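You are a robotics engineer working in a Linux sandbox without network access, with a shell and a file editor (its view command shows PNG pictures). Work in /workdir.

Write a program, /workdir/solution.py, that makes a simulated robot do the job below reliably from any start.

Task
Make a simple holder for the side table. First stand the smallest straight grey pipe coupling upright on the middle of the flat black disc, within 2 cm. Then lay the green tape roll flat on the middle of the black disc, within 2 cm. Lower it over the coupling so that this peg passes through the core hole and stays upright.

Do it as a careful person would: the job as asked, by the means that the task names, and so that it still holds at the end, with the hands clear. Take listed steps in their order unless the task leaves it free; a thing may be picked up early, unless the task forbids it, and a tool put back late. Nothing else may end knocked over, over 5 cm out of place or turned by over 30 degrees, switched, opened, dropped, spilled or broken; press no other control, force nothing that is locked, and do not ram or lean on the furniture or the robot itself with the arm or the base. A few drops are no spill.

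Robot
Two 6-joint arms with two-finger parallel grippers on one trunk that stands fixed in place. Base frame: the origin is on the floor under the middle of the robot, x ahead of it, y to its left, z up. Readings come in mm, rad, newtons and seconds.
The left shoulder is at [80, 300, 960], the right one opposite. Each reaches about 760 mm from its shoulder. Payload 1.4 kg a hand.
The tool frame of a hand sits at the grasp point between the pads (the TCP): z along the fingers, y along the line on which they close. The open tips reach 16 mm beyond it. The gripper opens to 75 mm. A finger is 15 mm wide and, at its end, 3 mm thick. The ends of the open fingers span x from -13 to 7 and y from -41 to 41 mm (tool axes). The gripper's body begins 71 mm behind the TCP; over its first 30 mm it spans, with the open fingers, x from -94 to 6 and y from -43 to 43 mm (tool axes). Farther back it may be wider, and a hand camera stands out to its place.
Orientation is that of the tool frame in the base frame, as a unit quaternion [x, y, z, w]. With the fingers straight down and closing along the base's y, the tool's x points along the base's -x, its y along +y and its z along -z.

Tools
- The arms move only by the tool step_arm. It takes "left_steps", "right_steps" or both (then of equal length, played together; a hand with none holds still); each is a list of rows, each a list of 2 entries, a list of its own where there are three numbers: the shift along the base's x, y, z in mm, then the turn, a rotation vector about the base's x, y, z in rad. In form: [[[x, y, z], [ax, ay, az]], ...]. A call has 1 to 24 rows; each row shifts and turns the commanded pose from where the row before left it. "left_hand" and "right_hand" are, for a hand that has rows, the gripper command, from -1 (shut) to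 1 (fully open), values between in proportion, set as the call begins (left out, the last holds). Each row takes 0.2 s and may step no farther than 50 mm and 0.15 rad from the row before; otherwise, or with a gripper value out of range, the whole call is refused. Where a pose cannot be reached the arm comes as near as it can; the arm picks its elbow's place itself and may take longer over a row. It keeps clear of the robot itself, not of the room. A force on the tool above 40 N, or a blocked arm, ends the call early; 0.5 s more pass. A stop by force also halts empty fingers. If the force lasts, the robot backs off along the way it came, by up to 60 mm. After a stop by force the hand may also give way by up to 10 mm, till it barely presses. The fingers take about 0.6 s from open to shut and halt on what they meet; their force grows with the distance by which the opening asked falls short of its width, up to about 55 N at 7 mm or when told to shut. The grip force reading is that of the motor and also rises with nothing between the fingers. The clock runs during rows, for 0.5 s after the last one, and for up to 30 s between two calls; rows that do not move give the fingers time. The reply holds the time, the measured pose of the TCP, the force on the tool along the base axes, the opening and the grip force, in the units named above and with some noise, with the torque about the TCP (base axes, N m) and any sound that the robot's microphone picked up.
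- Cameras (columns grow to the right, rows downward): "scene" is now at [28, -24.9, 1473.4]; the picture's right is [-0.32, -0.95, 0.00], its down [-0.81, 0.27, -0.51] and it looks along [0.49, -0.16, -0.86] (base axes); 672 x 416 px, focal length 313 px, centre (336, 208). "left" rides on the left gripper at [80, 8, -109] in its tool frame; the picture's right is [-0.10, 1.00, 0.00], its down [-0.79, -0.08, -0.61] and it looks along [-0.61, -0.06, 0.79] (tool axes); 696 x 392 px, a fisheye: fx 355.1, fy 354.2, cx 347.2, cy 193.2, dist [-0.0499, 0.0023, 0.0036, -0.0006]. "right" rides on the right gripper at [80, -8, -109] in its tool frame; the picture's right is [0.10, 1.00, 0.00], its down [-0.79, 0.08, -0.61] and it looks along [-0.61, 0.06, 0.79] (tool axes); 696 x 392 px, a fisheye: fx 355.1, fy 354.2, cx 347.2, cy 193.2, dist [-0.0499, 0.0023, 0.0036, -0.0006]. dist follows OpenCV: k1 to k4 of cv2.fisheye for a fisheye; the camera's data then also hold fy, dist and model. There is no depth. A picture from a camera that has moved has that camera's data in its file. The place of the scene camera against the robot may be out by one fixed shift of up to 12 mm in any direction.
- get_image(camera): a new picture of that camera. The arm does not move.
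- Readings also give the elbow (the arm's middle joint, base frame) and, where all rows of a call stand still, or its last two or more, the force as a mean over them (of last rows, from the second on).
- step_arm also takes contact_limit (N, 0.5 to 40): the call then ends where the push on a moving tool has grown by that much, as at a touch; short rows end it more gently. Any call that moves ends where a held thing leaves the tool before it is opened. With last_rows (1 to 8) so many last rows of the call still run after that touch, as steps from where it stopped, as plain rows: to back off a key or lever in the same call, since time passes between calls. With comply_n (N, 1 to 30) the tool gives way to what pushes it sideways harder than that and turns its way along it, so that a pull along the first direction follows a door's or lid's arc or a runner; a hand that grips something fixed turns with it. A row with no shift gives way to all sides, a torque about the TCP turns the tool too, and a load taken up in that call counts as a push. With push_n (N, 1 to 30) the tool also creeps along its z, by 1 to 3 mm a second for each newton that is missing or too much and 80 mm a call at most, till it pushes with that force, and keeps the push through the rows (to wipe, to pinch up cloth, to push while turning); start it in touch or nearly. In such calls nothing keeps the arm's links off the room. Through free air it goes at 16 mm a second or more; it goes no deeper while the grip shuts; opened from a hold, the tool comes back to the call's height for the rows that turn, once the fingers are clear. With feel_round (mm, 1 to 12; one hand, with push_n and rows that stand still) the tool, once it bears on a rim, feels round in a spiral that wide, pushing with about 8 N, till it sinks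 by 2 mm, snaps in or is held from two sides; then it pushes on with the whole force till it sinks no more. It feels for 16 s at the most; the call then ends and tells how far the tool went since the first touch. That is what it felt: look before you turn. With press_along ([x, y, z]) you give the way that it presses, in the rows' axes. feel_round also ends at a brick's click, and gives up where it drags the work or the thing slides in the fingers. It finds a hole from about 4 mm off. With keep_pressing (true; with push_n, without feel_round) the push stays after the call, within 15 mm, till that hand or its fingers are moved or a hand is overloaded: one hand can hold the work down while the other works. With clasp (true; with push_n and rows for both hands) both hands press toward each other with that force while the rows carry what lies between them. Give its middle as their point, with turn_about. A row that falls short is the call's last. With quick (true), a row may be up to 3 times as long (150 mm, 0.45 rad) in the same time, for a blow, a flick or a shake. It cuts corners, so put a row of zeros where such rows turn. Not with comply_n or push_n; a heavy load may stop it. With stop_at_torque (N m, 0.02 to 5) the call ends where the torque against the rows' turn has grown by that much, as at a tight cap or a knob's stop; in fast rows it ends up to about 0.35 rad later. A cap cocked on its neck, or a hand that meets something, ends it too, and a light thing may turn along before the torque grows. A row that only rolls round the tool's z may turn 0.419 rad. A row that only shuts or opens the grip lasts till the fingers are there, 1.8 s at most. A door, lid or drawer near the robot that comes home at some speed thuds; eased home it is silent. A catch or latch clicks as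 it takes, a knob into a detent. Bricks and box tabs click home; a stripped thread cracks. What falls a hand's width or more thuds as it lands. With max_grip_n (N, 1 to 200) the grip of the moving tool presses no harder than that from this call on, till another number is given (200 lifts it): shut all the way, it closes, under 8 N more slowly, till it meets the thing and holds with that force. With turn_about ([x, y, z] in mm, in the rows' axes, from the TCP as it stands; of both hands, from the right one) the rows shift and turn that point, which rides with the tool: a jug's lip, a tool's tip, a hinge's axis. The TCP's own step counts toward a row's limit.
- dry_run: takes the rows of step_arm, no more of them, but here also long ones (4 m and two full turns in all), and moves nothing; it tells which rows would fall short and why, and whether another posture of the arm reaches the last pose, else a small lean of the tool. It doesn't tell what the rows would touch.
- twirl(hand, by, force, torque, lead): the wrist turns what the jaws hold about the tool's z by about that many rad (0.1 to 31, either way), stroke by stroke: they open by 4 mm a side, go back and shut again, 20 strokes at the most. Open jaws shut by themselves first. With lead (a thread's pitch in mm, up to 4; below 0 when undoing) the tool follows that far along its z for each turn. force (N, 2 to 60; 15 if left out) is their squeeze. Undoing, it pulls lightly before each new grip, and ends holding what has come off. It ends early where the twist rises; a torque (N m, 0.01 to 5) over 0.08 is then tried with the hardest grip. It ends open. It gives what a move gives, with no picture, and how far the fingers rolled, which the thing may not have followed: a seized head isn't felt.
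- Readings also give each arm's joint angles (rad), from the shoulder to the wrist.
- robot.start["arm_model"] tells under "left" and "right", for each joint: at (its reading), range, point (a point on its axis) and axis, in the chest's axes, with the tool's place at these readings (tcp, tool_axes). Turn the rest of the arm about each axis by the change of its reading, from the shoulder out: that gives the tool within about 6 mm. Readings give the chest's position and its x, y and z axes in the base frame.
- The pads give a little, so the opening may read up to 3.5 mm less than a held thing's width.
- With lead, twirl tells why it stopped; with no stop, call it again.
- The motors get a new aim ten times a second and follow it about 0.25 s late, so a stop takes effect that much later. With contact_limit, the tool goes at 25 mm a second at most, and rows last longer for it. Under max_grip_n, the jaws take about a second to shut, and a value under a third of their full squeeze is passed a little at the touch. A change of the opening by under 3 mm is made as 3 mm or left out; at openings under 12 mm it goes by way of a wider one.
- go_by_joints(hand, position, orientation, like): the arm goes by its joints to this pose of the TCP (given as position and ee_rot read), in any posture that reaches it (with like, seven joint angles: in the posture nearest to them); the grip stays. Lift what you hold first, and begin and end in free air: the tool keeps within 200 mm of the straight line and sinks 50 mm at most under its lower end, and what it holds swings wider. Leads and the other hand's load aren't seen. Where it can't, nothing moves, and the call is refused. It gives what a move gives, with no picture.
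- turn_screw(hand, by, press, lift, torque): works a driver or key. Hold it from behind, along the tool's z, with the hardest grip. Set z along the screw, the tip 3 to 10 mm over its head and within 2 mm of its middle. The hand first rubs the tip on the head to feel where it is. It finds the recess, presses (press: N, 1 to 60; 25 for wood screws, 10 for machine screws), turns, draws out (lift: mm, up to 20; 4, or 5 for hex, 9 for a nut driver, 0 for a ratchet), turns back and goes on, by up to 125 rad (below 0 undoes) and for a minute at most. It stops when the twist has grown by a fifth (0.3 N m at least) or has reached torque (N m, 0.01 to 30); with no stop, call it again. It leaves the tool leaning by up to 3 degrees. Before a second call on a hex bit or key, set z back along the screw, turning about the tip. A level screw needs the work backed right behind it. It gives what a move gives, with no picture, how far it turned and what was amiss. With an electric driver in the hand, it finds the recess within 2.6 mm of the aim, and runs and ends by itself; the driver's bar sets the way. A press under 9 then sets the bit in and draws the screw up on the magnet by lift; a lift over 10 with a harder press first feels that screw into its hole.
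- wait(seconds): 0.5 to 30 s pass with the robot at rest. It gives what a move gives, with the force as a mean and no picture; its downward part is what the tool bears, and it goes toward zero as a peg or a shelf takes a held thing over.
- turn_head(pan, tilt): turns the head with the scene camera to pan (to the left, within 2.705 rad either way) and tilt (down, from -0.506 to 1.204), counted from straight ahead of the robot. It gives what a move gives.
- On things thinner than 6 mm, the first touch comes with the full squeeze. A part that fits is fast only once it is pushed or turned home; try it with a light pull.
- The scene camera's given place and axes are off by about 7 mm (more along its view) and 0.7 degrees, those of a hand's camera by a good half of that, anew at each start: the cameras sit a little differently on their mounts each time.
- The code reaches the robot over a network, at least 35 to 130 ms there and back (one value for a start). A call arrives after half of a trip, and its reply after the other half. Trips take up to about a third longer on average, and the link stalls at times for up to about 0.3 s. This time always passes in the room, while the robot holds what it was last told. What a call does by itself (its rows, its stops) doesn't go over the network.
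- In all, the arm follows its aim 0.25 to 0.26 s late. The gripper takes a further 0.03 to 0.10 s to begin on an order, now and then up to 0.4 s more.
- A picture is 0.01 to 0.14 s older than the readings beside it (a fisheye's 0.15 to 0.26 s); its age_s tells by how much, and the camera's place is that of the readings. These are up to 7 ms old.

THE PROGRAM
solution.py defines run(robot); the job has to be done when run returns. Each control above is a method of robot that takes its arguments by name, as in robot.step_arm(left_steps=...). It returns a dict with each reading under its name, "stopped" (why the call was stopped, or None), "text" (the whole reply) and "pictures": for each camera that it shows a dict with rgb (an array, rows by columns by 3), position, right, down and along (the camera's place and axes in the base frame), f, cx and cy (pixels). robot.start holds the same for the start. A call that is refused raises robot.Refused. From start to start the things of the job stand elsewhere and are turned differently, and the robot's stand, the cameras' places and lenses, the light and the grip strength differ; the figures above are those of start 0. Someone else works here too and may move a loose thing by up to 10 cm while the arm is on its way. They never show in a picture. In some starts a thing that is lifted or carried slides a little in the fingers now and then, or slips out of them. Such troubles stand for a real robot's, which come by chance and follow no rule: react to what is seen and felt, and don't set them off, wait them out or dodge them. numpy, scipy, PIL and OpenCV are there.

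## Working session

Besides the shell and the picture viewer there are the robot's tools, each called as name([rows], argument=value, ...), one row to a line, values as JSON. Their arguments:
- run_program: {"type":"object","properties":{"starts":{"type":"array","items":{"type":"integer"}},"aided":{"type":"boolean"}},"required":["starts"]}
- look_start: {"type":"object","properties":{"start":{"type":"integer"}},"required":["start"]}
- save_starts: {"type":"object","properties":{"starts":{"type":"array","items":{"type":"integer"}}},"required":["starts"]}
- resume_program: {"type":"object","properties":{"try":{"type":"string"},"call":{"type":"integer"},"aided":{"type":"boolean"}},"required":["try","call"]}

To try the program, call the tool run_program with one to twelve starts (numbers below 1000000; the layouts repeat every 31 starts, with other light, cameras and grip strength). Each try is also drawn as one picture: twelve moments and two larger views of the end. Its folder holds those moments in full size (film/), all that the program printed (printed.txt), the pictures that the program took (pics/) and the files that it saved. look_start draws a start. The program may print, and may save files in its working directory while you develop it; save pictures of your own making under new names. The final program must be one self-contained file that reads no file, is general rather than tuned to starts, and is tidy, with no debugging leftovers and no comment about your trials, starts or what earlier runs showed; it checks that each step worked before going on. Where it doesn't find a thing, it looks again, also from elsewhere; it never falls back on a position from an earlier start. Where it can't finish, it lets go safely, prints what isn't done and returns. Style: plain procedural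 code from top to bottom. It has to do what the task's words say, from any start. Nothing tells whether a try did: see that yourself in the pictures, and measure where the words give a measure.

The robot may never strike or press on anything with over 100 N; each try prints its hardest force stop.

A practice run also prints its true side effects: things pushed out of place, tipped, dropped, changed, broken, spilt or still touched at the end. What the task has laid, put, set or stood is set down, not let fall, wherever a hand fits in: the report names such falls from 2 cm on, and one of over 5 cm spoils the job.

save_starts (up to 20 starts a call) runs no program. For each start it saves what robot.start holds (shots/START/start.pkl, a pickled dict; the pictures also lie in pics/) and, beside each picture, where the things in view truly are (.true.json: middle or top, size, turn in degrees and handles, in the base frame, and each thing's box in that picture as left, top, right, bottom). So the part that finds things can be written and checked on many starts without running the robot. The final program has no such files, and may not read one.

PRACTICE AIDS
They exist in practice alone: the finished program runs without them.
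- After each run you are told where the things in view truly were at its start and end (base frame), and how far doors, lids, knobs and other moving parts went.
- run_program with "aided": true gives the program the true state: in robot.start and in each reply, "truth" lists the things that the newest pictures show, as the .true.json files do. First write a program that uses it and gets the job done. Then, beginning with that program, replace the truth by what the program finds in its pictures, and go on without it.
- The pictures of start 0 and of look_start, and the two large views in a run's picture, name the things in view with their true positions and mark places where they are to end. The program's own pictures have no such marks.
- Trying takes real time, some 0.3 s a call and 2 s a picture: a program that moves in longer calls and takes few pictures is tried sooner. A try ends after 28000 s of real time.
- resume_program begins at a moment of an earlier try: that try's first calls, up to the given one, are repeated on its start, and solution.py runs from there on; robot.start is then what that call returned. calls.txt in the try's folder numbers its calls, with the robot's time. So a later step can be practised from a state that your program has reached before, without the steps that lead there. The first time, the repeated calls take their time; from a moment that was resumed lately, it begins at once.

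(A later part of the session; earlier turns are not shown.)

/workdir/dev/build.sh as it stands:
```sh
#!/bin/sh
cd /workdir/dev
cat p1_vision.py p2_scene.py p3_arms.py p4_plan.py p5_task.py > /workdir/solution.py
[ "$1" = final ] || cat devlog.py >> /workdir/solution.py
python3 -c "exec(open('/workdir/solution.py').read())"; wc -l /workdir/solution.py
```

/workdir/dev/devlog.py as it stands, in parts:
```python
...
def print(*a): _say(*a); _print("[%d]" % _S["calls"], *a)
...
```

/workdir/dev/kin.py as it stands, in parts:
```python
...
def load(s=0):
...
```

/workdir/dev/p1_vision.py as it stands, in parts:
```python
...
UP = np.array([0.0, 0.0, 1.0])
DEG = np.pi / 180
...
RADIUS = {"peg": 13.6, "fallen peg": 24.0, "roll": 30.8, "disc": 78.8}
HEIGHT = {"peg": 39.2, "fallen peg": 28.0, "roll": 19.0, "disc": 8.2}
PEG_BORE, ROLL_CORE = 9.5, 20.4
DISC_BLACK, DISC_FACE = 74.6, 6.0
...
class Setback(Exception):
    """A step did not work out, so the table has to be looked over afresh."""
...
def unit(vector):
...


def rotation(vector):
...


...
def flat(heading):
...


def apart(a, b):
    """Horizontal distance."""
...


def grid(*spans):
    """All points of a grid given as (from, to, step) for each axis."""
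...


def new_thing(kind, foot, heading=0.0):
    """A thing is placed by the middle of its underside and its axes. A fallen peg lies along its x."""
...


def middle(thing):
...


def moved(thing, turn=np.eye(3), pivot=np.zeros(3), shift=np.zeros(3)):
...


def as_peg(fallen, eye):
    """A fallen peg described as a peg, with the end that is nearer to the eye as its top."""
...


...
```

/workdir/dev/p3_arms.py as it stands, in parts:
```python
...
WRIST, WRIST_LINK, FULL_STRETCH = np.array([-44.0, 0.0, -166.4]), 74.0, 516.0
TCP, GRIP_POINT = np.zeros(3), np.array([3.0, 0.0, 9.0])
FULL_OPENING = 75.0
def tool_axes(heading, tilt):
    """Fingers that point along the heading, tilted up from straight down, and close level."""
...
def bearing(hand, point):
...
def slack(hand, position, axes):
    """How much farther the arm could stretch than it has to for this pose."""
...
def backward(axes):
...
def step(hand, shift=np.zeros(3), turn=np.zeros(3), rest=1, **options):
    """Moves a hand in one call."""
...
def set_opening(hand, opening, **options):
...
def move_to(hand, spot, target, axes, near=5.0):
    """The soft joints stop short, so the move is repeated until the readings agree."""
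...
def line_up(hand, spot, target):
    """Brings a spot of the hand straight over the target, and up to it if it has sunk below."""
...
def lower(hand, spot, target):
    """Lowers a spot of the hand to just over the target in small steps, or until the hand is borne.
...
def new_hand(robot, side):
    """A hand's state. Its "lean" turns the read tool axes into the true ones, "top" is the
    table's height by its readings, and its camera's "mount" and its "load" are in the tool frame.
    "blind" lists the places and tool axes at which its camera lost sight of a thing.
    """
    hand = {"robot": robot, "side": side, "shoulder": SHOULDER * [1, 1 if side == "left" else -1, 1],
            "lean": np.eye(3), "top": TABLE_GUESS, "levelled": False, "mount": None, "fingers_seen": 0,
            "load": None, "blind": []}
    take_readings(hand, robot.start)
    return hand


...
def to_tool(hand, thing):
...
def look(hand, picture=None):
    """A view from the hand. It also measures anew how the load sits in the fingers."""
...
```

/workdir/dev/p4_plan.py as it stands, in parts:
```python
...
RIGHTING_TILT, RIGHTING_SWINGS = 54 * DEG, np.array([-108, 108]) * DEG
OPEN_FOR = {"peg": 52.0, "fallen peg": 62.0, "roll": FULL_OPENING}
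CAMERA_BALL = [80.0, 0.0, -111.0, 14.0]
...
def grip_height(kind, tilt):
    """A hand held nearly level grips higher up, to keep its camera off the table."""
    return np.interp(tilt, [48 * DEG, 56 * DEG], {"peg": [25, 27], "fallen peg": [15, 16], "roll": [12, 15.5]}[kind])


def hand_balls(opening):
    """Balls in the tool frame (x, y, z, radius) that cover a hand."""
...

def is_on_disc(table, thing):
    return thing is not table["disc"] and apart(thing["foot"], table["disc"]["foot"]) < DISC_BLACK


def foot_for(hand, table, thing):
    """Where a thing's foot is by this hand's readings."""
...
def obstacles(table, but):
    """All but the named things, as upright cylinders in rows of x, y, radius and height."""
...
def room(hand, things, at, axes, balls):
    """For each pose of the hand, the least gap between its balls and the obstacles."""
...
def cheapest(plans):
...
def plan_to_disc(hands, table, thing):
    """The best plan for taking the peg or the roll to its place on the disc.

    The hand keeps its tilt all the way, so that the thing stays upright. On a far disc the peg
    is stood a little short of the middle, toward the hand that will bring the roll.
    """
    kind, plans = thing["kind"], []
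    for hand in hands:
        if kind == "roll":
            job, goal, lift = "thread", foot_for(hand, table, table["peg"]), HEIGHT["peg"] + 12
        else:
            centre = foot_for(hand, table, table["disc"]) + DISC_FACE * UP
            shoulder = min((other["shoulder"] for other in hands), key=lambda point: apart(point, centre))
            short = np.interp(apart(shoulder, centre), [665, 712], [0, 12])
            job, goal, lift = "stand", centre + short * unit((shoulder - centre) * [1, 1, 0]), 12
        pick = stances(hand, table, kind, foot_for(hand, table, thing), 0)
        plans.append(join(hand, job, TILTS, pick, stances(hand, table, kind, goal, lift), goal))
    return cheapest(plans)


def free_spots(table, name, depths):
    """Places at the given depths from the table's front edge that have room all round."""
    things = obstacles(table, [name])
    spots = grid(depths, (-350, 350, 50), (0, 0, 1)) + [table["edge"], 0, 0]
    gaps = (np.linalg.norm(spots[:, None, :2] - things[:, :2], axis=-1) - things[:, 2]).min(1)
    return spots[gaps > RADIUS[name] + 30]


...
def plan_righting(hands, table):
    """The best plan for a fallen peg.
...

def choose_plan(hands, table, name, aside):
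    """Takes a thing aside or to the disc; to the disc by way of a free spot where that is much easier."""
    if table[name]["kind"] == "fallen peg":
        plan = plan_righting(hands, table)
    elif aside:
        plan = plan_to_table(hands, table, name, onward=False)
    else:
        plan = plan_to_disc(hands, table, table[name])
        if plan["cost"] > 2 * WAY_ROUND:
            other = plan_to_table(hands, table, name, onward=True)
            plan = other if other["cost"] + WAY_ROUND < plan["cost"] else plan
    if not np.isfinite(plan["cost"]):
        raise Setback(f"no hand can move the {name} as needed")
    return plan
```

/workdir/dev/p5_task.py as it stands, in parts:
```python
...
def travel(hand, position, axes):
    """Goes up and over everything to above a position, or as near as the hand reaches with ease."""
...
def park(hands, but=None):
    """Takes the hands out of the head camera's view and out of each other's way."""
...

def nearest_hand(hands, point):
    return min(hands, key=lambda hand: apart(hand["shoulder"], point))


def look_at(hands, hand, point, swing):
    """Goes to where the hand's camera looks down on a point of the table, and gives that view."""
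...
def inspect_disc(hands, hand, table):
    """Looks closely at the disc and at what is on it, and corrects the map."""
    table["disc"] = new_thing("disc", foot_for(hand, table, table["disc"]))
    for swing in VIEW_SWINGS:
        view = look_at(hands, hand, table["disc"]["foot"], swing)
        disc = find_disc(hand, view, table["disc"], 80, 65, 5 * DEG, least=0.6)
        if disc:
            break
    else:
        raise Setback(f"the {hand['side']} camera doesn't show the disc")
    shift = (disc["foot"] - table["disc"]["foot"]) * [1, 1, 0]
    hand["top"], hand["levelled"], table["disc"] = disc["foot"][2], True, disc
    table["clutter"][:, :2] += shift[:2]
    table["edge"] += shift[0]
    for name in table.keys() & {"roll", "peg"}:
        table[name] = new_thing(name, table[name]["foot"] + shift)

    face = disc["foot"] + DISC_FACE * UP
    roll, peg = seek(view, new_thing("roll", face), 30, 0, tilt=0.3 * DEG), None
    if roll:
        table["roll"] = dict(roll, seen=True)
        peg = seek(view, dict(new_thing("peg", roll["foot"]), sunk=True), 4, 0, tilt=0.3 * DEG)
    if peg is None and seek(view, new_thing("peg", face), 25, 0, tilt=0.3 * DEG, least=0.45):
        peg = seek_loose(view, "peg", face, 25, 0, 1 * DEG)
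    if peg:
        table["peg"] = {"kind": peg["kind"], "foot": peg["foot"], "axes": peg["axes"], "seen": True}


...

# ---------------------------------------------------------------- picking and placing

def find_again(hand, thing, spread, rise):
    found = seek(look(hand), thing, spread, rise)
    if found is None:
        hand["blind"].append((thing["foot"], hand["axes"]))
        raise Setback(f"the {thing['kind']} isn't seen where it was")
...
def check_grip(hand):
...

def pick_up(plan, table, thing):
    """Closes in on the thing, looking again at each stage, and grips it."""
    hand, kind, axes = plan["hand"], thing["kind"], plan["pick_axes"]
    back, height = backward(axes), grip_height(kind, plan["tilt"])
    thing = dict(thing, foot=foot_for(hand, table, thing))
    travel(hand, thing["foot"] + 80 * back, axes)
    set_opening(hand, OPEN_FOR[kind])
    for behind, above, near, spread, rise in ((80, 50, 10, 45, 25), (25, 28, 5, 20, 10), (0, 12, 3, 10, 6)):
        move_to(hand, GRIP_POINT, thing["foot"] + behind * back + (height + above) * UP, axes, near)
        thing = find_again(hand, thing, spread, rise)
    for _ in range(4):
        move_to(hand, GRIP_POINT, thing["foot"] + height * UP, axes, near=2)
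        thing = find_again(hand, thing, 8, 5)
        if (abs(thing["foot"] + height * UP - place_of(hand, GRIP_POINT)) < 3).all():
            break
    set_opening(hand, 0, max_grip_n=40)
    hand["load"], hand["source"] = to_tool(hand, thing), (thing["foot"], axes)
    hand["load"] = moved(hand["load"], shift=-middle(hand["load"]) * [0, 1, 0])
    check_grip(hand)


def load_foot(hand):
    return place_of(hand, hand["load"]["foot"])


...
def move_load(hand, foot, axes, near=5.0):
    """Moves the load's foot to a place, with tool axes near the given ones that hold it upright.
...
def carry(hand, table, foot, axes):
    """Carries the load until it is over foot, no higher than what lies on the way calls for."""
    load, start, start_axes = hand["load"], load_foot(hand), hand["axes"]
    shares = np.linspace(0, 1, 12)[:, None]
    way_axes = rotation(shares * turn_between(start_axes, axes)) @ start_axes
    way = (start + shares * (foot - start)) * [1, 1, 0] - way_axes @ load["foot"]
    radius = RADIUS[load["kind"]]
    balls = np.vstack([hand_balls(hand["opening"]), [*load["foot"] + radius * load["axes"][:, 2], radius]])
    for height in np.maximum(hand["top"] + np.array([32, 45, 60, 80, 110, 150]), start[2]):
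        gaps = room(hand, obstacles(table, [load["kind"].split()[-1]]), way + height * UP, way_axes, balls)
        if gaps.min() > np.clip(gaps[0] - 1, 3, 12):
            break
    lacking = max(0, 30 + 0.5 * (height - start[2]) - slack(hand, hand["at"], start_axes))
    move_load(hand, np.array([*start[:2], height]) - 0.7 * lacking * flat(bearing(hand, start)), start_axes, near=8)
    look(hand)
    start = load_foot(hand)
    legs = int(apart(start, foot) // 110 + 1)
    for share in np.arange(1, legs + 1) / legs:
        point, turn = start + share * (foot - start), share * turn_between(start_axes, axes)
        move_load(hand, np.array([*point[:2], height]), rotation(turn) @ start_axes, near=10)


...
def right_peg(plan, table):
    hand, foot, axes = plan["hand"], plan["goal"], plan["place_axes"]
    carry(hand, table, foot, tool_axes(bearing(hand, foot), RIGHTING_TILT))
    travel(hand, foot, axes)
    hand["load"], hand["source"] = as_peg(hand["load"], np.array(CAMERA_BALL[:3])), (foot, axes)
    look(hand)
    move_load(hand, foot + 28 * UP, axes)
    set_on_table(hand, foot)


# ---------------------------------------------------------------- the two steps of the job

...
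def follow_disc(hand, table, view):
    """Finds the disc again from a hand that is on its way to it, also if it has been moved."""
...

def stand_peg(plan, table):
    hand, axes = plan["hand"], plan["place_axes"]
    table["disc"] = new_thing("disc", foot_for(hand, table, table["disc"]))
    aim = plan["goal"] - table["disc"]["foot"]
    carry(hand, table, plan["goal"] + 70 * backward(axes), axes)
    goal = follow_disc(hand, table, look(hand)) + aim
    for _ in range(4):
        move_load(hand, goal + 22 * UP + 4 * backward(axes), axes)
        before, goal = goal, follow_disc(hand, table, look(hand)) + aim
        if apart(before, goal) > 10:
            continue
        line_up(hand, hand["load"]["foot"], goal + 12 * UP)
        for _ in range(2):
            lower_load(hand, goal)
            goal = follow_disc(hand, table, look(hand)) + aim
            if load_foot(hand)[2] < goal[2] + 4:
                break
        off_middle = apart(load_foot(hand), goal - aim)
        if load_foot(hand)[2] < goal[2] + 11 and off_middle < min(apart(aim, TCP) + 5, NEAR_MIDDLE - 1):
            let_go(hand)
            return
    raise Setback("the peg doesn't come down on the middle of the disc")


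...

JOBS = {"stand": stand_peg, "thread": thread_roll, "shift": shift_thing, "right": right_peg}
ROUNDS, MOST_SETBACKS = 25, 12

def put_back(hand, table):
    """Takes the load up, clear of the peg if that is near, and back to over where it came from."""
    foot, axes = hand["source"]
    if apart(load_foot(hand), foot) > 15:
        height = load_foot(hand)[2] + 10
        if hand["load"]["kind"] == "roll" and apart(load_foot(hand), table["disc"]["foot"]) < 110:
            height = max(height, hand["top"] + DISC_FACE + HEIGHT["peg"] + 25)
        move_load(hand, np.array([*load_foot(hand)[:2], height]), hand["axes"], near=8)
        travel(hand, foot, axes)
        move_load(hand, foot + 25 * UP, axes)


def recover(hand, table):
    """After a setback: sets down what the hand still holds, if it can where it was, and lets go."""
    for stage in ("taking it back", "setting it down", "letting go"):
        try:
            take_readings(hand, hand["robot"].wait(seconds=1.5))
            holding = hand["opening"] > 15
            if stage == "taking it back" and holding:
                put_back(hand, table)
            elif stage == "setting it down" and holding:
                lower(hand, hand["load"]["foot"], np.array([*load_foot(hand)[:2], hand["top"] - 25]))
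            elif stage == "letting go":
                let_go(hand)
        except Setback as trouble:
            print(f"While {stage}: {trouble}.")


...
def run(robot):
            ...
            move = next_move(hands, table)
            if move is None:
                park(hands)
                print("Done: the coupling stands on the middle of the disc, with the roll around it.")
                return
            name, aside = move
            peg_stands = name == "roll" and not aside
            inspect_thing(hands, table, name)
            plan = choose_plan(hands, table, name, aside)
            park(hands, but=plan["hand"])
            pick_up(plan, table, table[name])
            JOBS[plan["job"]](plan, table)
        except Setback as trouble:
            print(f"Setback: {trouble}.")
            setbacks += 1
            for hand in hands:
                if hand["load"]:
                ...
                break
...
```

```bash
cd /workdir/dev; mkdir -p old4; cp p*.py old4/; python3 - <<'E'
def sub(f,a,b):
    s=open(f).read(); assert s.count(a)==1,(f,a,s.count(a)); open(f,'w').write(s.replace(a,b))
P='p4_plan.py'
sub(P,'''    return np.interp(tilt, [48 * DEG, 56 * DEG], {"peg": [25, 27], "fallen peg": [15, 16], "roll": [12, 15.5]}[kind])
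''','''    return np.interp(tilt, [50 * DEG, 57 * DEG], {"peg": [25, 27], "fallen peg": [15, 16], "roll": [10.5, 15.5]}[kind])
''')
sub(P,'''def free_spots(table, name, depths):
    """Places at the given depths from the table's front edge that have room all round."""
    things = obstacles(table, [name])
    spots = grid(depths, (-350, 350, 50), (0, 0, 1)) + [table["edge"], 0, 0]
    gaps = (np.linalg.norm(spots[:, None, :2] - things[:, :2], axis=-1) - things[:, 2]).min(1)
    return spots[gaps > RADIUS[name] + 30]
''','''def gaps_at(table, name, spots):
    """How much free table the named thing would have around it at each spot."""
    things = obstacles(table, [name])
    return (np.linalg.norm(spots[:, None, :2] - things[:, :2], axis=-1) - things[:, 2]).min(1) - RADIUS[name]


def free_spots(table, name, depths):
    """Places at the given depths from the table's front edge that have room all round."""
    spots = grid(depths, (-350, 350, 50), (0, 0, 1)) + [table["edge"], 0, 0]
    return spots[gaps_at(table, name, spots) > 30]


def spot_beside_disc(table, name, start, axes):
    """Where to halt on the way to the disc: over free table, well in from its edge, with the disc in view."""
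    turns = np.arange(-110, 111, 10) * DEG
    spots = table["disc"]["foot"] + (RADIUS["disc"] + RADIUS[name] + 10) * rotation(np.outer(turns, UP)) @ backward(axes)
    costs = ((turns / (35 * DEG)) ** 2 + np.linalg.norm(spots - start, axis=1) / 60
             + np.maximum(table["edge"] + 35 - spots[:, 0], 0) + np.maximum(9 - gaps_at(table, name, spots), 0) / 2)
    return spots[costs.argmin()]
''')
T='p5_task.py'
sub(T,'''        thing = find_again(hand, thing, spread, rise)
    for _ in range(4):''','''        thing = find_again(hand, thing, spread, rise)
        if slack(hand, thing["foot"] + height * UP - axes @ GRIP_POINT, axes) < -5:
            raise Setback(f"the {kind} now lies too far off for this grip")
    for _ in range(4):''')
sub(T,'''    hand["load"], hand["source"] = to_tool(hand, thing), (thing["foot"], axes)
    hand["load"] = moved(hand["load"], shift=-middle(hand["load"]) * [0, 1, 0])
    check_grip(hand)
''','''    load = to_tool(hand, thing)
    hand["load"], hand["rest"] = moved(load, shift=-middle(load) * [0, 1, 0]), (thing["foot"], axes)
    hand["first_hold"] = hold_depth(load)
    check_grip(hand)


def drag_roll(hand, table):
    """Draws a roll that lies beyond the grip's reach nearer, with the shut fingertips on its near wall."""
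    roll = dict(table["roll"], foot=foot_for(hand, table, table["roll"]))
    axes = tool_axes(bearing(hand, roll["foot"]), DRAG_TILT)
    wall = (ROLL_CORE + RADIUS["roll"]) / 2 * backward(axes) + HEIGHT["roll"] * UP
    travel(hand, roll["foot"] + 100 * backward(axes), axes)
    for behind, above, spread, rise in ((70, 35, 45, 25), (15, 18, 20, 10)):
        move_to(hand, FINGERTIP, roll["foot"] + wall + behind * backward(axes) + above * UP, axes)
        roll = find_again(hand, roll, spread, rise)
    set_opening(hand, 0)
    line_up(hand, FINGERTIP, roll["foot"] + wall + 8 * UP)
    lower(hand, FINGERTIP, roll["foot"] + wall - 12 * UP)
    step(hand, DRAG_LENGTH * backward(axes))
    step(hand, 50 * UP)
''')
sub(T,'''def pick_up(plan, table, thing):''','''def hold_depth(load):
    """How far up between the fingers a load reaches."""
    return HEIGHT[load["kind"]] - ((FINGERTIP - load["foot"])[::2] / load["axes"][::2, 2]).max()


def check_hold(hand):
    """Looks at the load; one that has slid down to the fingertips has to be gripped anew."""
    view = look(hand)
    if hold_depth(hand["load"]) < min(hand["first_hold"] - 5, 3):
        raise Setback(f"the {hand['load']['kind']} has slid down to the fingertips")
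    return view


def pick_up(plan, table, thing):''')
sub(T,'''start_axes, near=8)
    look(hand)
''','''start_axes, near=8)
    check_hold(hand)
''')
sub(T,'''hand["load"], hand["source"] = as_peg(''','''hand["load"], hand["rest"] = as_peg(''')
sub(T,'''def stand_peg(plan, table):
    hand, axes = plan["hand"], plan["place_axes"]
    table["disc"] = new_thing("disc", foot_for(hand, table, table["disc"]))
    aim = plan["goal"] - table["disc"]["foot"]
    carry(hand, table, plan["goal"] + 70 * backward(axes), axes)
    goal = follow_disc(hand, table, look(hand)) + aim
''','''def carry_to_disc(plan, table):
    """Carries the load to beside the disc and finds that again. Gives the goal, counted from the disc's foot."""
    hand, axes = plan["hand"], plan["place_axes"]
    table["disc"] = new_thing("disc", foot_for(hand, table, table["disc"]))
    aim = plan["goal"] - table["disc"]["foot"]
    spot = spot_beside_disc(table, hand["load"]["kind"], load_foot(hand), axes)
    carry(hand, table, spot, axes)
    hand["rest"] = spot, axes
    follow_disc(hand, table, check_hold(hand))
    return aim


def stand_peg(plan, table):
    hand, axes = plan["hand"], plan["place_axes"]
    aim = carry_to_disc(plan, table)
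    goal = table["disc"]["foot"] + aim
''')
sub(T,'''    table["disc"] = new_thing("disc", foot_for(hand, table, table["disc"]))
    table["peg"], offset = new_thing("peg", plan["goal"]), plan["goal"] - table["disc"]["foot"]
    carry(hand, table, plan["goal"] + 90 * backward(axes), axes)
    foot = follow_disc(hand, table, look(hand)) + offset
    move_load(hand, foot + 65 * backward(axes) + (tall + 22) * UP, axes)
    foot = follow_disc(hand, table, look(hand)) + offset
    table["peg"] = new_thing("peg", foot)
''','''    aim = carry_to_disc(plan, table)
    foot = table["disc"]["foot"] + aim
    move_load(hand, foot + 65 * unit((load_foot(hand) - foot) * [1, 1, 0]) + (tall + 22) * UP, axes)
    table["peg"] = new_thing("peg", follow_disc(hand, table, look(hand)) + aim)
''')
s=open(T).read()
a=s.index('def put_back');b=s.index('def recover')
s=s[:a]+'''def put_back(hand, table):
    """Takes the load, clear of the peg if that is near, back to over its last place of rest."""
    foot, axes = hand["rest"]
    start = load_foot(hand)
    if apart(start, foot) > 15:
        height = max(start[2], hand["top"] + 32)
        if hand["load"]["kind"] == "roll" and apart(start, table["disc"]["foot"]) < 70:
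            height = max(height, hand["top"] + DISC_FACE + HEIGHT["peg"] + 25)
        move_load(hand, np.array([*start[:2], height]), hand["axes"], near=8)
        move_load(hand, np.array([*foot[:2], height]), axes, near=8)
        move_load(hand, foot + 25 * UP, axes)


'''+s[b:]
open(T,'w').write(s)
sub(T,'''            plan = choose_plan(hands, table, name, aside)
            park(hands, but=plan["hand"])
''','''            near = nearest_hand(hands, table[name]["foot"])
            if name == "roll" and apart(near["shoulder"], table["roll"]["foot"]) > DRAG_FROM and not is_on_disc(table, table["roll"]):
                park(hands, but=near)
                drag_roll(near, table)
                continue
            plan = choose_plan(hands, table, name, aside)
            park(hands, but=plan["hand"])
''')
sub(T,'''# ---------------------------------------------------------------- picking and placing

''','''# ---------------------------------------------------------------- picking and placing

DRAG_FROM, DRAG_LENGTH, DRAG_TILT = 705.0, 65.0, 60 * DEG


''')
sub('p3_arms.py','''TCP, GRIP_POINT = np.zeros(3), np.array([3.0, 0.0, 9.0])''','''TCP, GRIP_POINT, FINGERTIP = np.zeros(3), np.array([3.0, 0.0, 9.0]), np.array([6.0, 0.0, 16.4])''')
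sub('p3_arms.py','''    "blind" lists the places and tool axes at which its camera lost sight of a thing.
''','''    "rest" is where, and with which tool axes, the load can be set down if need be.
    "blind" lists the places and tool axes at which its camera lost sight of a thing.
''')
E
./build.sh
```

```text
1322 /workdir/solution.py
```

resume_program(try="015_start57", call=102, aided=true)

```text
start 57: the program ran to its end; ended at 1555 s after 1044 calls; force stops 0; side effects: none; picture: runs/016_start57/film.png
truly, at the start (base frame, mm): pipe coupling middle [535.0, 159.0, 880.0], turned 98.0 degrees; reactor disc middle [652.0, 68.0, 863.0], turned 80.0 degrees; insulating tape middle [715.0, -69.0, 869.0], turned -175.0 degrees; thread tape middle [730.0, -175.0, 868.0], turned -180.0 degrees; parts tray middle [720.0, 570.0, 915.0], turned -177.0 degrees; pipe elbow middle [786.0, 495.0, 883.0], turned -167.0 degrees; pipe coupling middle [691.0, 629.0, 892.0], turned -176.0 degrees
truly, at the end (base frame, mm): pipe coupling middle [654.0, 67.0, 886.0], turned 93.0 degrees; reactor disc middle [652.0, 68.0, 863.0], turned 80.0 degrees; insulating tape middle [764.0, -81.0, 869.0], turned -176.0 degrees
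[1044] Not done: the roll doesn't lie around the coupling.
[1044] cpu 90 pics 128
```

```bash
cd /workdir/runs/016_start57; sed -n 18,56p dev.txt | cut -c1-200; ls pics | head -20
```

```text
    13 t175 r cmd [265.6 234.2   3.3] [ -1.1 -15.5  41.9] at [523.8, -166.5, 999.9] F [-8. -2. -3.] g 75.0 
    14 t176 r cmd [0. 0. 0.]  at [523.8, -166.4, 999.9] F [-7. -2. -3.] g 75.0 
  pic 4 roll foot [770.2 -85.2 859.2] moved [11.7 14.4 -2.6] lean [-0.4 -0.2] share 1.00 84 err [ 4.1 -4.2 -0.3] tilt 0
    17 t180 r cmd [150.5  52.1  -3.3] [  9.6 -33.4   1.1] at [673.9, -115.4, 997.9] F [-5. -1. -1.] g 75.0 
    18 t182 r cmd [ -5.9  -0.7 -68.7]  at [670.1, -115.3, 933.5] F [ 1. -1.  1.] g 75.0 
    19 t183 r cmd [-2.2 -0.9 -4.4]  at [667.3, -116.5, 924.8] F [2. 1. 1.] g 75.0 
  pic 5 roll foot [766.9 -78.1 866.5] moved [-3.2  7.1  4.8] lean [ 1.2 -0.8] share 0.81 55 err [0.8 2.7 7. ] tilt 0
    22 t185 r cmd [50.2 23.4 -7.8]  at [718.0, -92.2, 918.5] F [-9. -2. -1.] g 75.0 
  pic 6 roll foot [765.  -76.7 867. ] moved [-2.   1.4  0.5] lean [ 0.8 -0.1] share 0.87 59 err [-1.1  4.1  7.5] tilt 0
    25 t189 r cmd [0. 0. 0.]  at [718.2, -92.0, 918.6] F [-1. -0.  2.] g 0.0 
line_up call 25
    26 t190 r cmd [8.  3.2 0. ]  at [725.6, -89.4, 917.5] F [-10.  -4.  -1.] g 0.0 
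    27 t191 r cmd [2.9 1.4 0. ]  at [728.9, -88.1, 918.3] F [-9. -4.  1.] g 0.0 
lower call 27
    28 t192 r cmd [ 0.5  0.4 -3. ]  at [730.1, -87.5, 915.3] F [-8. -2.  0.] g 0.0 
    29 t192 r cmd [-0.2  0.  -3. ]  at [729.6, -87.6, 912.7] F [2. 2. 2.] g 0.0 
    30 t193 r cmd [ 0.1  0.1 -3. ]  at [729.0, -87.9, 908.7] F [-5. -2.  0.] g 0.0 
    31 t194 r cmd [ 0.5  0.3 -3. ]  at [729.6, -87.5, 908.8] F [-1. -0.  1.] g 0.0 
    32 t194 r cmd [ 0.1  0.  -3. ]  at [729.9, -87.5, 905.7] F [ 0. -1.  2.] g 0.0 
    33 t195 r cmd [-0.1  0.  -3. ]  at [730.0, -87.4, 902.8] F [3. 0. 1.] g 0.0 
    34 t196 r cmd [-0.2 -0.  -3. ]  at [730.4, -87.3, 901.0] F [5. 1. 1.] g 0.0 
    35 t197 r cmd [-0.4 -0.1 -3. ]  at [730.9, -86.9, 899.8] F [3. 0. 2.] g 0.0 
    36 t198 r cmd [-0.8 -0.4 -3. ]  at [734.1, -85.9, 900.5] F [14.  4.  4.] g 0.0 
    37 t198 r cmd [-2. -1. -3.]  at [733.5, -86.0, 900.8] F [-2. -1.  2.] g 0.0 
    38 t199 r cmd [ 0.  0. -3.]  at [733.6, -86.4, 900.6] F [2. 0. 6.] g 0.0 
    39 t200 r cmd [0.  0.  3.9]  at [733.4, -86.2, 901.1] F [-2. -1.  1.] g 0.0 
    40 t201 r cmd [-62.2 -18.8   0. ]  at [676.0, -102.7, 902.4] F [8. 1. 3.] g 0.0 
    41 t202 r cmd [ 0.  0. 50.]  at [660.7, -108.5, 916.4] F [ 0.  0. -2.] g 0.0 
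    42 t204 r cmd [ 0.   0.  80.3]  at [664.4, -107.4, 1000.5] F [-2. -0. -2.] g 0.0 
    43 t209 r cmd [-404.4 -292.6   -3.8] [  4.2  49.5 -41.5] at [264.4, -396.9, 1009.8] F [ 3. -1.  3.] g 0.0 
scene {'disc': array([659.1,  68.6, 854.9]), 'edge': 482.0, 'roll': array([769.9, -79.9, 854.9]), 'peg': array([666. ,  66.8, 854.9]), 'clutter': 160}
    46 t214 l cmd [ 257.4 -276.     3.8] [  0.8 -15.6 -46.7] at [518.8, 123.4, 1001.5] F [-6.  2. -3.] g 75.0 
    47 t216 l cmd [0. 0. 0.]  at [518.8, 123.3, 1001.6] F [-6.  2. -2.] g 75.0 
  pic 8 disc foot [646.   51.5 863.6] moved [-13.1 -17.1   0.3] lean [0.2 0.1] share 0.95 120 err [ -6.  -16.5   4.7] tilt 0
  pic 8 roll foot [646.3  51.1 870.1] moved [0. 0. 0.] lean [0. 0.] share 0.00 0 err [-120.7  132.1   10.6] tilt 0
  pic 8 peg foot [648.   50.1 870.3] moved [ 1.7 -1.   0.1] lean [ 0.1 -0.1] share 0.81 71 err [ -6.  -16.9   3.9] tilt 0
  pic 8 peg foot [648.1  50.3 870.3] moved [ 1.7 -0.8  0.2] lean [ 0.7 -0.3] share 0.83 73 err [ -6.  -16.9   3.9] tilt 0
inspected left lean [ 0.8  2.  -0.4] top 864.1 mount [  81.9   11.3 -112.2] 80.0
    50 t223 l cmd [-258.8  276.7   -2.5] [-0.4 15.9 46.6] at [259.5, 399.4, 995.1] F [1. 0. 1.] g 75.0 
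1005_right.json
1005_right.png
1009_right.json
1009_right.png
1035_scene.json
1035_scene.png
1038_left.json
1038_left.png
1043_right.json
1043_right.png
1050_right.json
1050_right.png
1054_right.json
1054_right.png
1078_scene.json
1078_scene.png
1081_left.json
1081_left.png
1086_right.json
1086_right.png
```

```bash
cd /workdir/runs/016_start57; python3 - <<'E'
import pickle,numpy as np
from scipy.spatial.transform import Rotation as R
np.set_printoptions(suppress=True,precision=2,linewidth=200)
L=pickle.load(open('log.pkl','rb'))['log']
for i in list(range(21,42))+list(range(70,84)):
    n,k,r=L[i]
    if n=='step_arm' and 'right_steps' in k:
        a=R.from_quat(r['right_ee_rot']).as_matrix()
        print(i+1,r['right_position'],'tilt %.1f'%np.degrees(np.arccos(-a[2,2])),r['right_contact_force'],r['right_wrist_torque'])
E
grep "inspected right" dev.txt | head -2; grep "roll foot" dev.txt | grep -v "share 0.0" | awk 'NR%9==1' | cut -c1-150; cd /workdir/dev; python3 raw.py 016_start57:5 016_start57:6
```

```text
22 [718.0, -92.2, 918.5] tilt 62.0 [-9.3, -2.5, -1.4] [0.04, -0.07, 0.04]
25 [718.2, -92.0, 918.6] tilt 61.9 [-0.8, -0.3, 1.5] [0.0, -0.02, -0.01]
26 [725.6, -89.4, 917.5] tilt 61.9 [-10.0, -4.2, -0.6] [0.01, -0.08, 0.04]
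27 [728.9, -88.1, 918.3] tilt 62.0 [-8.8, -3.7, 0.8] [0.01, -0.06, 0.03]
28 [730.1, -87.5, 915.3] tilt 61.9 [-7.6, -2.3, 0.5] [0.0, -0.04, 0.0]
29 [729.6, -87.6, 912.7] tilt 61.7 [2.3, 1.6, 2.3] [-0.03, 0.02, 0.03]
30 [729.0, -87.9, 908.7] tilt 61.4 [-4.9, -1.5, 0.2] [-0.04, 0.0, 0.0]
31 [729.6, -87.5, 908.8] tilt 61.6 [-1.0, -0.5, 0.8] [-0.02, 0.04, 0.02]
32 [729.9, -87.5, 905.7] tilt 61.6 [0.4, -0.7, 2.2] [-0.04, 0.13, 0.03]
33 [730.0, -87.4, 902.8] tilt 61.8 [2.9, 0.5, 1.2] [-0.03, 0.1, -0.02]
34 [730.4, -87.3, 901.0] tilt 61.8 [4.9, 1.0, 1.4] [-0.05, 0.16, 0.0]
35 [730.9, -86.9, 899.8] tilt 62.2 [3.4, 0.3, 2.0] [-0.05, 0.05, 0.01]
36 [734.1, -85.9, 900.5] tilt 63.8 [13.7, 3.5, 3.9] [-0.19, 0.63, 0.06]
37 [733.5, -86.0, 900.8] tilt 64.2 [-2.2, -1.1, 2.0] [-0.1, 0.39, -0.04]
38 [733.6, -86.4, 900.6] tilt 64.2 [1.6, 0.2, 5.5] [-0.16, 0.55, 0.06]
39 [733.4, -86.2, 901.1] tilt 64.2 [-1.8, -1.0, 1.4] [-0.05, 0.07, 0.0]
40 [676.0, -102.7, 902.4] tilt 64.9 [7.5, 1.1, 3.0] [-0.18, 0.47, 0.08]
41 [660.7, -108.5, 916.4] tilt 59.4 [0.1, 0.2, -2.1] [0.0, 0.01, 0.0]
42 [664.4, -107.4, 1000.5] tilt 60.1 [-1.6, -0.2, -2.4] [0.06, -0.07, 0.01]
71 [731.2, -86.6, 914.9] tilt 61.9 [2.2, -0.5, 1.4] [-0.01, 0.04, 0.01]
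72 [729.6, -87.2, 908.1] tilt 61.4 [6.6, 2.3, 1.0] [-0.06, 0.14, 0.04]
73 [729.8, -87.3, 905.7] tilt 61.1 [-8.2, -2.9, -1.0] [-0.02, 0.0, 0.01]
74 [730.5, -86.8, 905.3] tilt 61.4 [-8.9, -3.4, 0.7] [0.02, 0.04, 0.05]
75 [730.5, -86.9, 900.8] tilt 61.1 [-4.3, -3.0, 0.1] [-0.04, 0.11, 0.03]
76 [732.0, -86.6, 899.6] tilt 61.5 [-0.1, 0.7, 1.7] [-0.01, 0.1, 0.04]
77 [734.6, -87.3, 900.1] tilt 62.5 [12.1, 3.8, 1.5] [0.03, 0.1, -0.04]
78 [736.2, -85.9, 900.1] tilt 63.8 [9.8, 2.7, 2.4] [-0.14, 0.43, 0.04]
79 [736.3, -86.0, 899.6] tilt 63.8 [10.6, 3.0, 3.0] [-0.2, 0.6, 0.02]
80 [736.6, -85.9, 899.8] tilt 63.8 [11.2, 2.7, 5.1] [-0.26, 0.81, 0.0]
81 [735.7, -85.7, 900.1] tilt 63.8 [-0.8, 0.3, 0.8] [-0.01, 0.09, 0.02]
82 [677.1, -103.9, 901.4] tilt 64.3 [6.9, 2.6, 2.2] [-0.19, 0.46, 0.02]
83 [665.0, -108.1, 917.3] tilt 59.7 [-0.3, 0.0, -2.6] [0.01, -0.03, 0.04]
84 [666.6, -108.3, 1002.1] tilt 60.2 [-0.6, -0.6, -1.6] [0.03, -0.06, -0.03]
inspected right lean [ 1.5  1.6 -0.7] top 861.7 mount [  82.5  -12.1 -109.8] 59.0
  pic 4 roll foot [770.2 -85.2 859.2] moved [11.7 14.4 -2.6] lean [-0.4 -0.2] share 1.00 84 err [ 4.1 -4.2 -0.3] tilt 0
  pic 19 roll foot [770.4 -84.8 859. ] moved [14.3 12.8 -2.8] lean [-0.3 -0.7] share 1.00 84 err [ 4.3 -3.7 -0.5] tilt 0
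  pic 35 roll foot [773.3 -85.8 857.4] moved [16.5 13.5 -4.3] lean [-0.2 -0.7] share 0.99 83 err [ 7.2 -4.8 -2.1] tilt 0
  pic 51 roll foot [773.5 -86.3 857.9] moved [18.6 12.  -3.8] lean [-0.2 -0.9] share 0.99 83 err [ 7.3 -5.3 -1.6] tilt 0
  pic 66 roll foot [764.7 -86.  858.9] moved [11.8 13.3 -2.8] lean [-0.3 -0.4] share 0.98 82 err [ 3.6 -3.9 -0.6] tilt 0
  pic 81 roll foot [767.1 -86.7 859.2] moved [15.3 13.3 -2.5] lean [-0.3 -0.9] share 0.99 83 err [ 6.  -4.7 -0.3] tilt 0
  pic 96 roll foot [768.3 -85.6 858.2] moved [17.  14.6 -3.5] lean [-0.5 -0.7] share 0.99 83 err [ 6.2 -3.5 -1.3] tilt 0
  pic 111 roll foot [768.1 -86.7 858.7] moved [14.9 13.  -3. ] lean [-0.7 -0.5] share 1.00 84 err [ 5.  -4.5 -0.8] tilt 0
  pic 126 roll foot [772.  -85.5 857.4] moved [17.8 13.9 -4.4] lean [-0.3 -1.1] share 1.00 84 err [ 7.8 -4.4 -2.1] tilt 0
```

```bash
cd /workdir/dev; python3 - <<'E'
def sub(f,a,b):
    s=open(f).read(); assert s.count(a)==1,(f,a,s.count(a)); open(f,'w').write(s.replace(a,b))
T='p5_task.py'
s=open(T).read()
a=s.index('def drag_roll');b=s.index('def load_foot')
s=s[:a]+s[b:]
a=s.index('# ---------------------------------------------------------------- the two steps')
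s=s[:a]+'''def drag_roll(plan, table):
    """Draws the roll nearer, with the shut fingertips pressed on its near wall."""
    hand, axes, back = plan["hand"], plan["pick_axes"], backward(plan["pick_axes"])
    roll = dict(table["roll"], foot=foot_for(hand, table, table["roll"]))
    wall = (ROLL_CORE + RADIUS["roll"]) / 2 * back + HEIGHT["roll"] * UP
    travel(hand, roll["foot"] + 100 * back, axes)
    set_opening(hand, FULL_OPENING)
    for behind, above, spread, rise in ((70, 55, 45, 25), (15, 45, 20, 10)):
        move_to(hand, FINGERTIP, roll["foot"] + wall + behind * back + above * UP, axes)
        roll = find_again(hand, roll, spread, rise)
    set_opening(hand, 0)
    move_to(hand, FINGERTIP, roll["foot"] + wall + 18 * UP, axes)
    roll = find_again(hand, roll, 10, 6)
    line_up(hand, FINGERTIP, roll["foot"] + wall + 8 * UP)
    lower(hand, FINGERTIP, roll["foot"] + wall - 12 * UP)
    step(hand, apart(roll["foot"], plan["goal"]) * back)
    step(hand, 45 * UP)
    if apart(find_again(hand, roll, 130, 15)["foot"], roll["foot"]) < 10:
        raise Setback("the roll doesn't follow the fingertips")


'''+s[a:]
s=s.replace('''DRAG_FROM, DRAG_LENGTH, DRAG_TILT = 705.0, 65.0, 60 * DEG


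''','')
a=s.index('''            near = nearest_hand(hands, table[name]["foot"])''');b=s.index('''            plan = choose_plan''')
s=s[:a]+s[b:]
s=s.replace('''            pick_up(plan, table, table[name])
''','''            if plan["job"] != "drag":
                pick_up(plan, table, table[name])
''').replace('''"right": right_peg}''','''"right": right_peg, "drag": drag_roll}''')
s=s.replace('''def nearest_hand(hands, point):
    return min(hands, key=lambda hand: apart(hand["shoulder"], point))


''','')
open(T,'w').write(s)
P='p4_plan.py'
sub(P,'''def is_on_disc(''','''def nearest_hand(hands, point):
    return min(hands, key=lambda hand: apart(hand["shoulder"], point))


def is_on_disc(''')
sub(P,'''            shoulder = min((other["shoulder"] for other in hands), key=lambda point: apart(point, centre))
''','''            shoulder = nearest_hand(hands, centre)["shoulder"]
''')
sub(P,'''def choose_plan(hands, table, name, aside):
    """Takes a thing aside or to the disc; to the disc by way of a free spot where that is much easier."""
    if table[name]["kind"] == "fallen peg":
        plan = plan_righting(hands, table)
''','''def plan_drag(hand, table):
    """The plan for a roll beyond the grip's reach. Rolled to one side, the hand reaches farther."""
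    foot = foot_for(hand, table, table["roll"])
    heading, things, plans = bearing(hand, foot), obstacles(table, ["roll"]), []
    goal = foot - (apart(hand["shoulder"], foot) - DRAG_TO) * flat(heading)
    for side in (1, -1):
        axes = tool_axes(heading, DRAG_TILT) @ rotation(side * DRAG_ROLL * UP)
        way = np.linspace(foot, goal, 4) - RADIUS["roll"] * flat(heading) + HEIGHT["roll"] * UP - axes @ FINGERTIP
        gap = room(hand, things, way, np.array([axes] * 4), hand_balls(0)).min()
        plans.append({"hand": hand, "job": "drag", "cost": -gap, "goal": goal, "pick_axes": axes, "tilt": DRAG_TILT})
    return cheapest(plans)


def choose_plan(hands, table, name, aside):
    """Takes a thing aside or to the disc; to the disc by way of a free spot where that is much easier."""
    thing, near = table[name], nearest_hand(hands, table[name]["foot"])
    if thing["kind"] == "fallen peg":
        plan = plan_righting(hands, table)
    elif name == "roll" and apart(near["shoulder"], thing["foot"]) > DRAG_FROM and not is_on_disc(table, thing):
        plan = plan_drag(near, table)
''')
sub(P,'''        plan = plan_to_disc(hands, table, table[name])
''','''        plan = plan_to_disc(hands, table, thing)
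''')
sub(P,'''OPEN_FOR = {''','''DRAG_FROM, DRAG_TO, DRAG_TILT, DRAG_ROLL = 707.0, 680.0, 62 * DEG, 60 * DEG
OPEN_FOR = {''')
E
./build.sh
```

```text
1337 /workdir/solution.py
```

resume_program(try="015_start57", call=102, aided=true)

```text
start 57: the program ran to its end; ended at 313 s after 126 calls; force stops 0; side effects: none; picture: runs/017_start57/film.png
truly, at the start (base frame, mm): pipe coupling middle [535.0, 159.0, 880.0], turned 98.0 degrees; reactor disc middle [652.0, 68.0, 863.0], turned 80.0 degrees; insulating tape middle [715.0, -69.0, 869.0], turned -175.0 degrees; thread tape middle [730.0, -175.0, 868.0], turned -180.0 degrees; parts tray middle [720.0, 570.0, 915.0], turned -177.0 degrees; pipe elbow middle [786.0, 495.0, 883.0], turned -167.0 degrees; pipe coupling middle [691.0, 629.0, 892.0], turned -176.0 degrees
truly, at the end (base frame, mm): pipe coupling middle [653.0, 66.0, 886.0], turned 93.0 degrees; reactor disc middle [652.0, 68.0, 863.0], turned 80.0 degrees; insulating tape middle [654.0, 67.0, 876.0], turned -142.0 degrees
[16] PLAN right drag roll cost -29.2 tilt 62 [772. -85.] -> [ 711. -103.]
[64] PLAN right thread roll cost 9.9 tilt 56 [ 714. -102.] -> [648.  50.]
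[126] Done: the coupling stands on the middle of the disc, with the roll around it.
[126] cpu 18 pics 23
```

```bash
cd /workdir/runs/017_start57; sed -n 20,58p dev.txt | cut -c1-170; cd /workdir/dev; python3 show.py 017_start57:5 017_start57:6 017_start57:7 017_start57:8
```

```text
  pic 4 roll foot [771.6 -85.  859.2] moved [14.3 14.4 -2.9] lean [-0.4 -0.6] share 1.00 84 err [ 5.5 -4.  -0.3] tilt 0
PLAN right drag roll cost -29.2 tilt 62 [772. -85.] -> [ 711. -103.]
    17 t182 r cmd [153.2  52.   -3.6] [-31.3 -43.7  45.2] at [674.8, -112.6, 1001.4] F [-6. -1. -0.] g 75.0 
    18 t184 r cmd [0. 0. 0.]  at [674.8, -112.8, 1001.5] F [-2. -0.  1.] g 75.0 
    19 t185 r cmd [ -8.7   1.5 -55. ]  at [668.4, -113.2, 947.9] F [0. 0. 1.] g 75.0 
  pic 5 roll foot [769.6 -79.3 867.5] moved [-2.   5.7  5.4] lean [ 1.4 -2.1] share 0.95 80 err [3.3 1.4 8. ] tilt 0
    22 t188 r cmd [48.4 23.5 -5.9]  at [716.9, -89.3, 939.5] F [-7. -3. -0.] g 75.0 
  pic 6 roll foot [766.2 -77.7 867.2] moved [-3.4  1.6 -0.3] lean [ 1.2 -1.7] share 0.96 81 err [-0.1  3.1  7.7] tilt 0
    25 t191 r cmd [0. 0. 0.]  at [717.2, -88.8, 938.9] F [1. 0. 1.] g 0.0 
    26 t192 r cmd [ 10.4   4.9 -24.4]  at [725.0, -84.9, 909.7] F [-8. -3.  0.] g 0.0 
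    27 t193 r cmd [2.8 1.1 5. ]  at [730.9, -82.4, 921.4] F [-9. -3.  1.] g 0.0 
    28 t194 r cmd [-2.3 -1.1 -4.9]  at [729.1, -83.0, 913.4] F [1. 0. 1.] g 0.0 
  pic 7 roll foot [765.6 -77.2 866.9] moved [-0.6  0.5 -0.3] lean [ 1.4 -2.1] share 0.99 83 err [-0.7  3.6  7.4] tilt 0
line_up call 30
    31 t197 r cmd [-1.4 -0.2  0. ]  at [725.8, -84.3, 902.3] F [12.  4.  0.] g 0.0 
    32 t198 r cmd [1.  0.7 1.5]  at [726.7, -83.3, 906.3] F [-7. -4. -2.] g 0.0 
lower call 32
    33 t198 r cmd [ 0.3  0.  -3. ]  at [726.8, -83.1, 906.5] F [-4. -2. -1.] g 0.0 
    34 t199 r cmd [ 0.2 -0.1 -3. ]  at [727.4, -83.1, 906.7] F [-3. -1.  0.] g 0.0 
    35 t200 r cmd [-0.1 -0.1 -3. ]  at [727.3, -83.0, 904.2] F [4. 1. 0.] g 0.0 
    36 t201 r cmd [-0.1 -0.2 -3. ]  at [727.9, -82.9, 904.9] F [2. 1. 2.] g 0.0 
    37 t201 r cmd [ 0.  0. -3.]  at [727.9, -82.4, 903.5] F [3. 0. 1.] g 0.0 
    38 t202 r cmd [ 0.  0. -3.]  at [727.8, -82.6, 901.6] F [0. 0. 1.] g 0.0 
    39 t203 r cmd [ 0.  0. -3.]  at [728.1, -82.4, 900.0] F [1. 0. 2.] g 0.0 
    40 t204 r cmd [ 0.  0. -3.]  at [728.5, -82.4, 896.5] F [-2. -0.  2.] g 0.0 
    41 t204 r cmd [ 0.  0. -3.]  at [729.5, -82.4, 896.7] F [2. 0. 2.] g 0.0 
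    42 t205 r cmd [ 0.  0. -3.]  at [730.7, -81.3, 896.7] F [7. 2. 1.] g 0.0 
    43 t206 r cmd [ 0.  0. -3.]  at [731.4, -81.3, 895.9] F [-3. -2.  2.] g 0.0 
    44 t207 r cmd [ 0.  0. -3.]  at [732.2, -81.5, 895.7] F [-0. -0.  2.] g 0.0 
    45 t207 r cmd [ 0.  0. -3.]  at [733.1, -80.8, 895.5] F [-0. -2.  3.] g 0.0 
    46 t208 r cmd [ 0.  0. -3.]  at [734.4, -80.8, 895.4] F [-0. -0.  2.] g 0.0 
    47 t209 r cmd [ 0.   0.  18.1]  at [733.2, -81.4, 896.1] F [-4. -2.  1.] g 0.0 
    48 t210 r cmd [-58.  -17.5   0. ]  at [676.5, -99.6, 895.9] F [7. 3. 0.] g 0.0 
    49 t212 r cmd [ 0.  0. 45.]  at [666.3, -102.7, 914.8] F [ 0. -0. -3.] g 0.0 
  pic 8 roll foot [711.4 -95.4 867.7] moved [-54.3 -18.2   0.8] lean [ 1.4 -2.1] share 0.99 80 err [-1.   3.4  8.2] tilt 0
    52 t215 r cmd [ 0.   0.  82.2]  at [669.5, -100.0, 1000.7] F [ 6.  4. -1.] g 0.0 
    53 t220 r cmd [-409.5 -300.    -3.5] [ 43.7  45.6 -90.4] at [260.6, -400.8, 1008.1] F [ 2. -0.  1.] g 0.0 
scene {'disc': array([659. ,  68.6, 854.9]), 'edge': 482.0, 'roll': array([714.9, -98.3, 854.9]), 'peg': array([664.7,  66.9, 854.9]), 'clutter': 162}
    56 t225 l cmd [ 257.8 -273.6    4.4] [  0.6 -15.8 -46.9] at [518.1, 124.2, 1002.1] F [-5.  2. -3.] g 75.0 
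```

View /tmp/m.png

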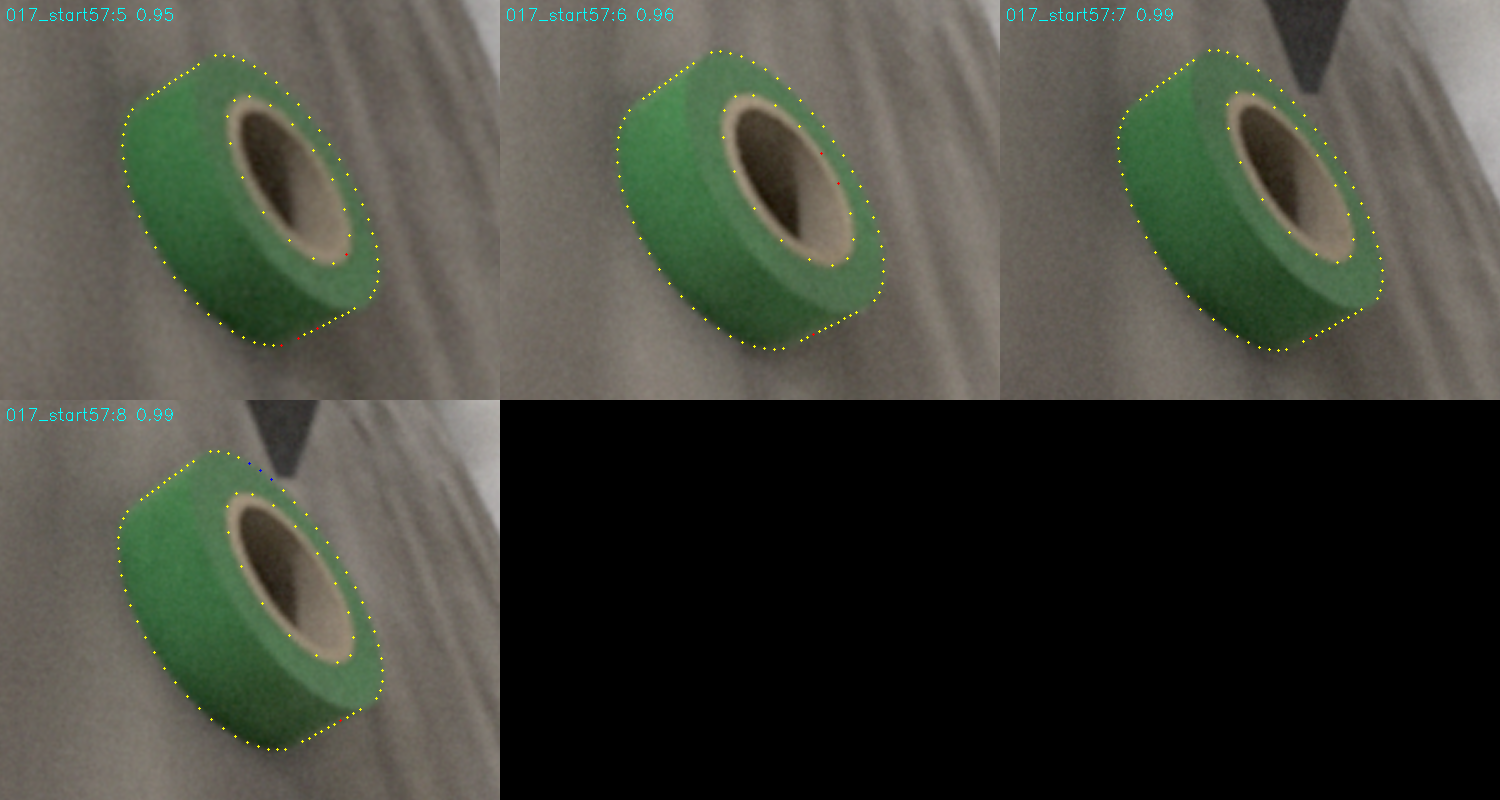

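```bash
cd /workdir/dev; ./build.sh; awk 'length>120{print FILENAME": "FNR": "length}' p*.py; ls /workdir/runs | tail -3; sed -n '/^def hold_depth/,/^def load_foot/p' p5_task.py
```

```text
1337 /workdir/solution.py
p4_plan.py: 127: 121
015_start91
016_start57
017_start57
def hold_depth(load):
    """How far up between the fingers a load reaches."""
    return HEIGHT[load["kind"]] - ((FINGERTIP - load["foot"])[::2] / load["axes"][::2, 2]).max()


def check_hold(hand):
    """Looks at the load; one that has slid down to the fingertips has to be gripped anew."""
    view = look(hand)
    if hold_depth(hand["load"]) < min(hand["first_hold"] - 5, 3):
        raise Setback(f"the {hand['load']['kind']} has slid down to the fingertips")
    return view


def pick_up(plan, table, thing):
    """Closes in on the thing, looking again at each stage, and grips it."""
    hand, kind, axes = plan["hand"], thing["kind"], plan["pick_axes"]
    back, height = backward(axes), grip_height(kind, plan["tilt"])
    thing = dict(thing, foot=foot_for(hand, table, thing))
    travel(hand, thing["foot"] + 80 * back, axes)
    set_opening(hand, OPEN_FOR[kind])
    for behind, above, near, spread, rise in ((80, 50, 10, 45, 25), (25, 28, 5, 20, 10), (0, 12, 3, 10, 6)):
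        move_to(hand, GRIP_POINT, thing["foot"] + behind * back + (height + above) * UP, axes, near)
        thing = find_again(hand, thing, spread, rise)
        if slack(hand, thing["foot"] + height * UP - axes @ GRIP_POINT, axes) < -5:
            raise Setback(f"the {kind} now lies too far off for this grip")
    for _ in range(4):
        move_to(hand, GRIP_POINT, thing["foot"] + height * UP, axes, near=2)
        thing = find_again(hand, thing, 8, 5)
        if (abs(thing["foot"] + height * UP - place_of(hand, GRIP_POINT)) < 3).all():
            break
    set_opening(hand, 0, max_grip_n=40)
    load = to_tool(hand, thing)
    hand["load"], hand["rest"] = moved(load, shift=-middle(load) * [0, 1, 0]), (thing["foot"], axes)
    hand["first_hold"] = hold_depth(load)
    check_grip(hand)


def load_foot(hand):
```

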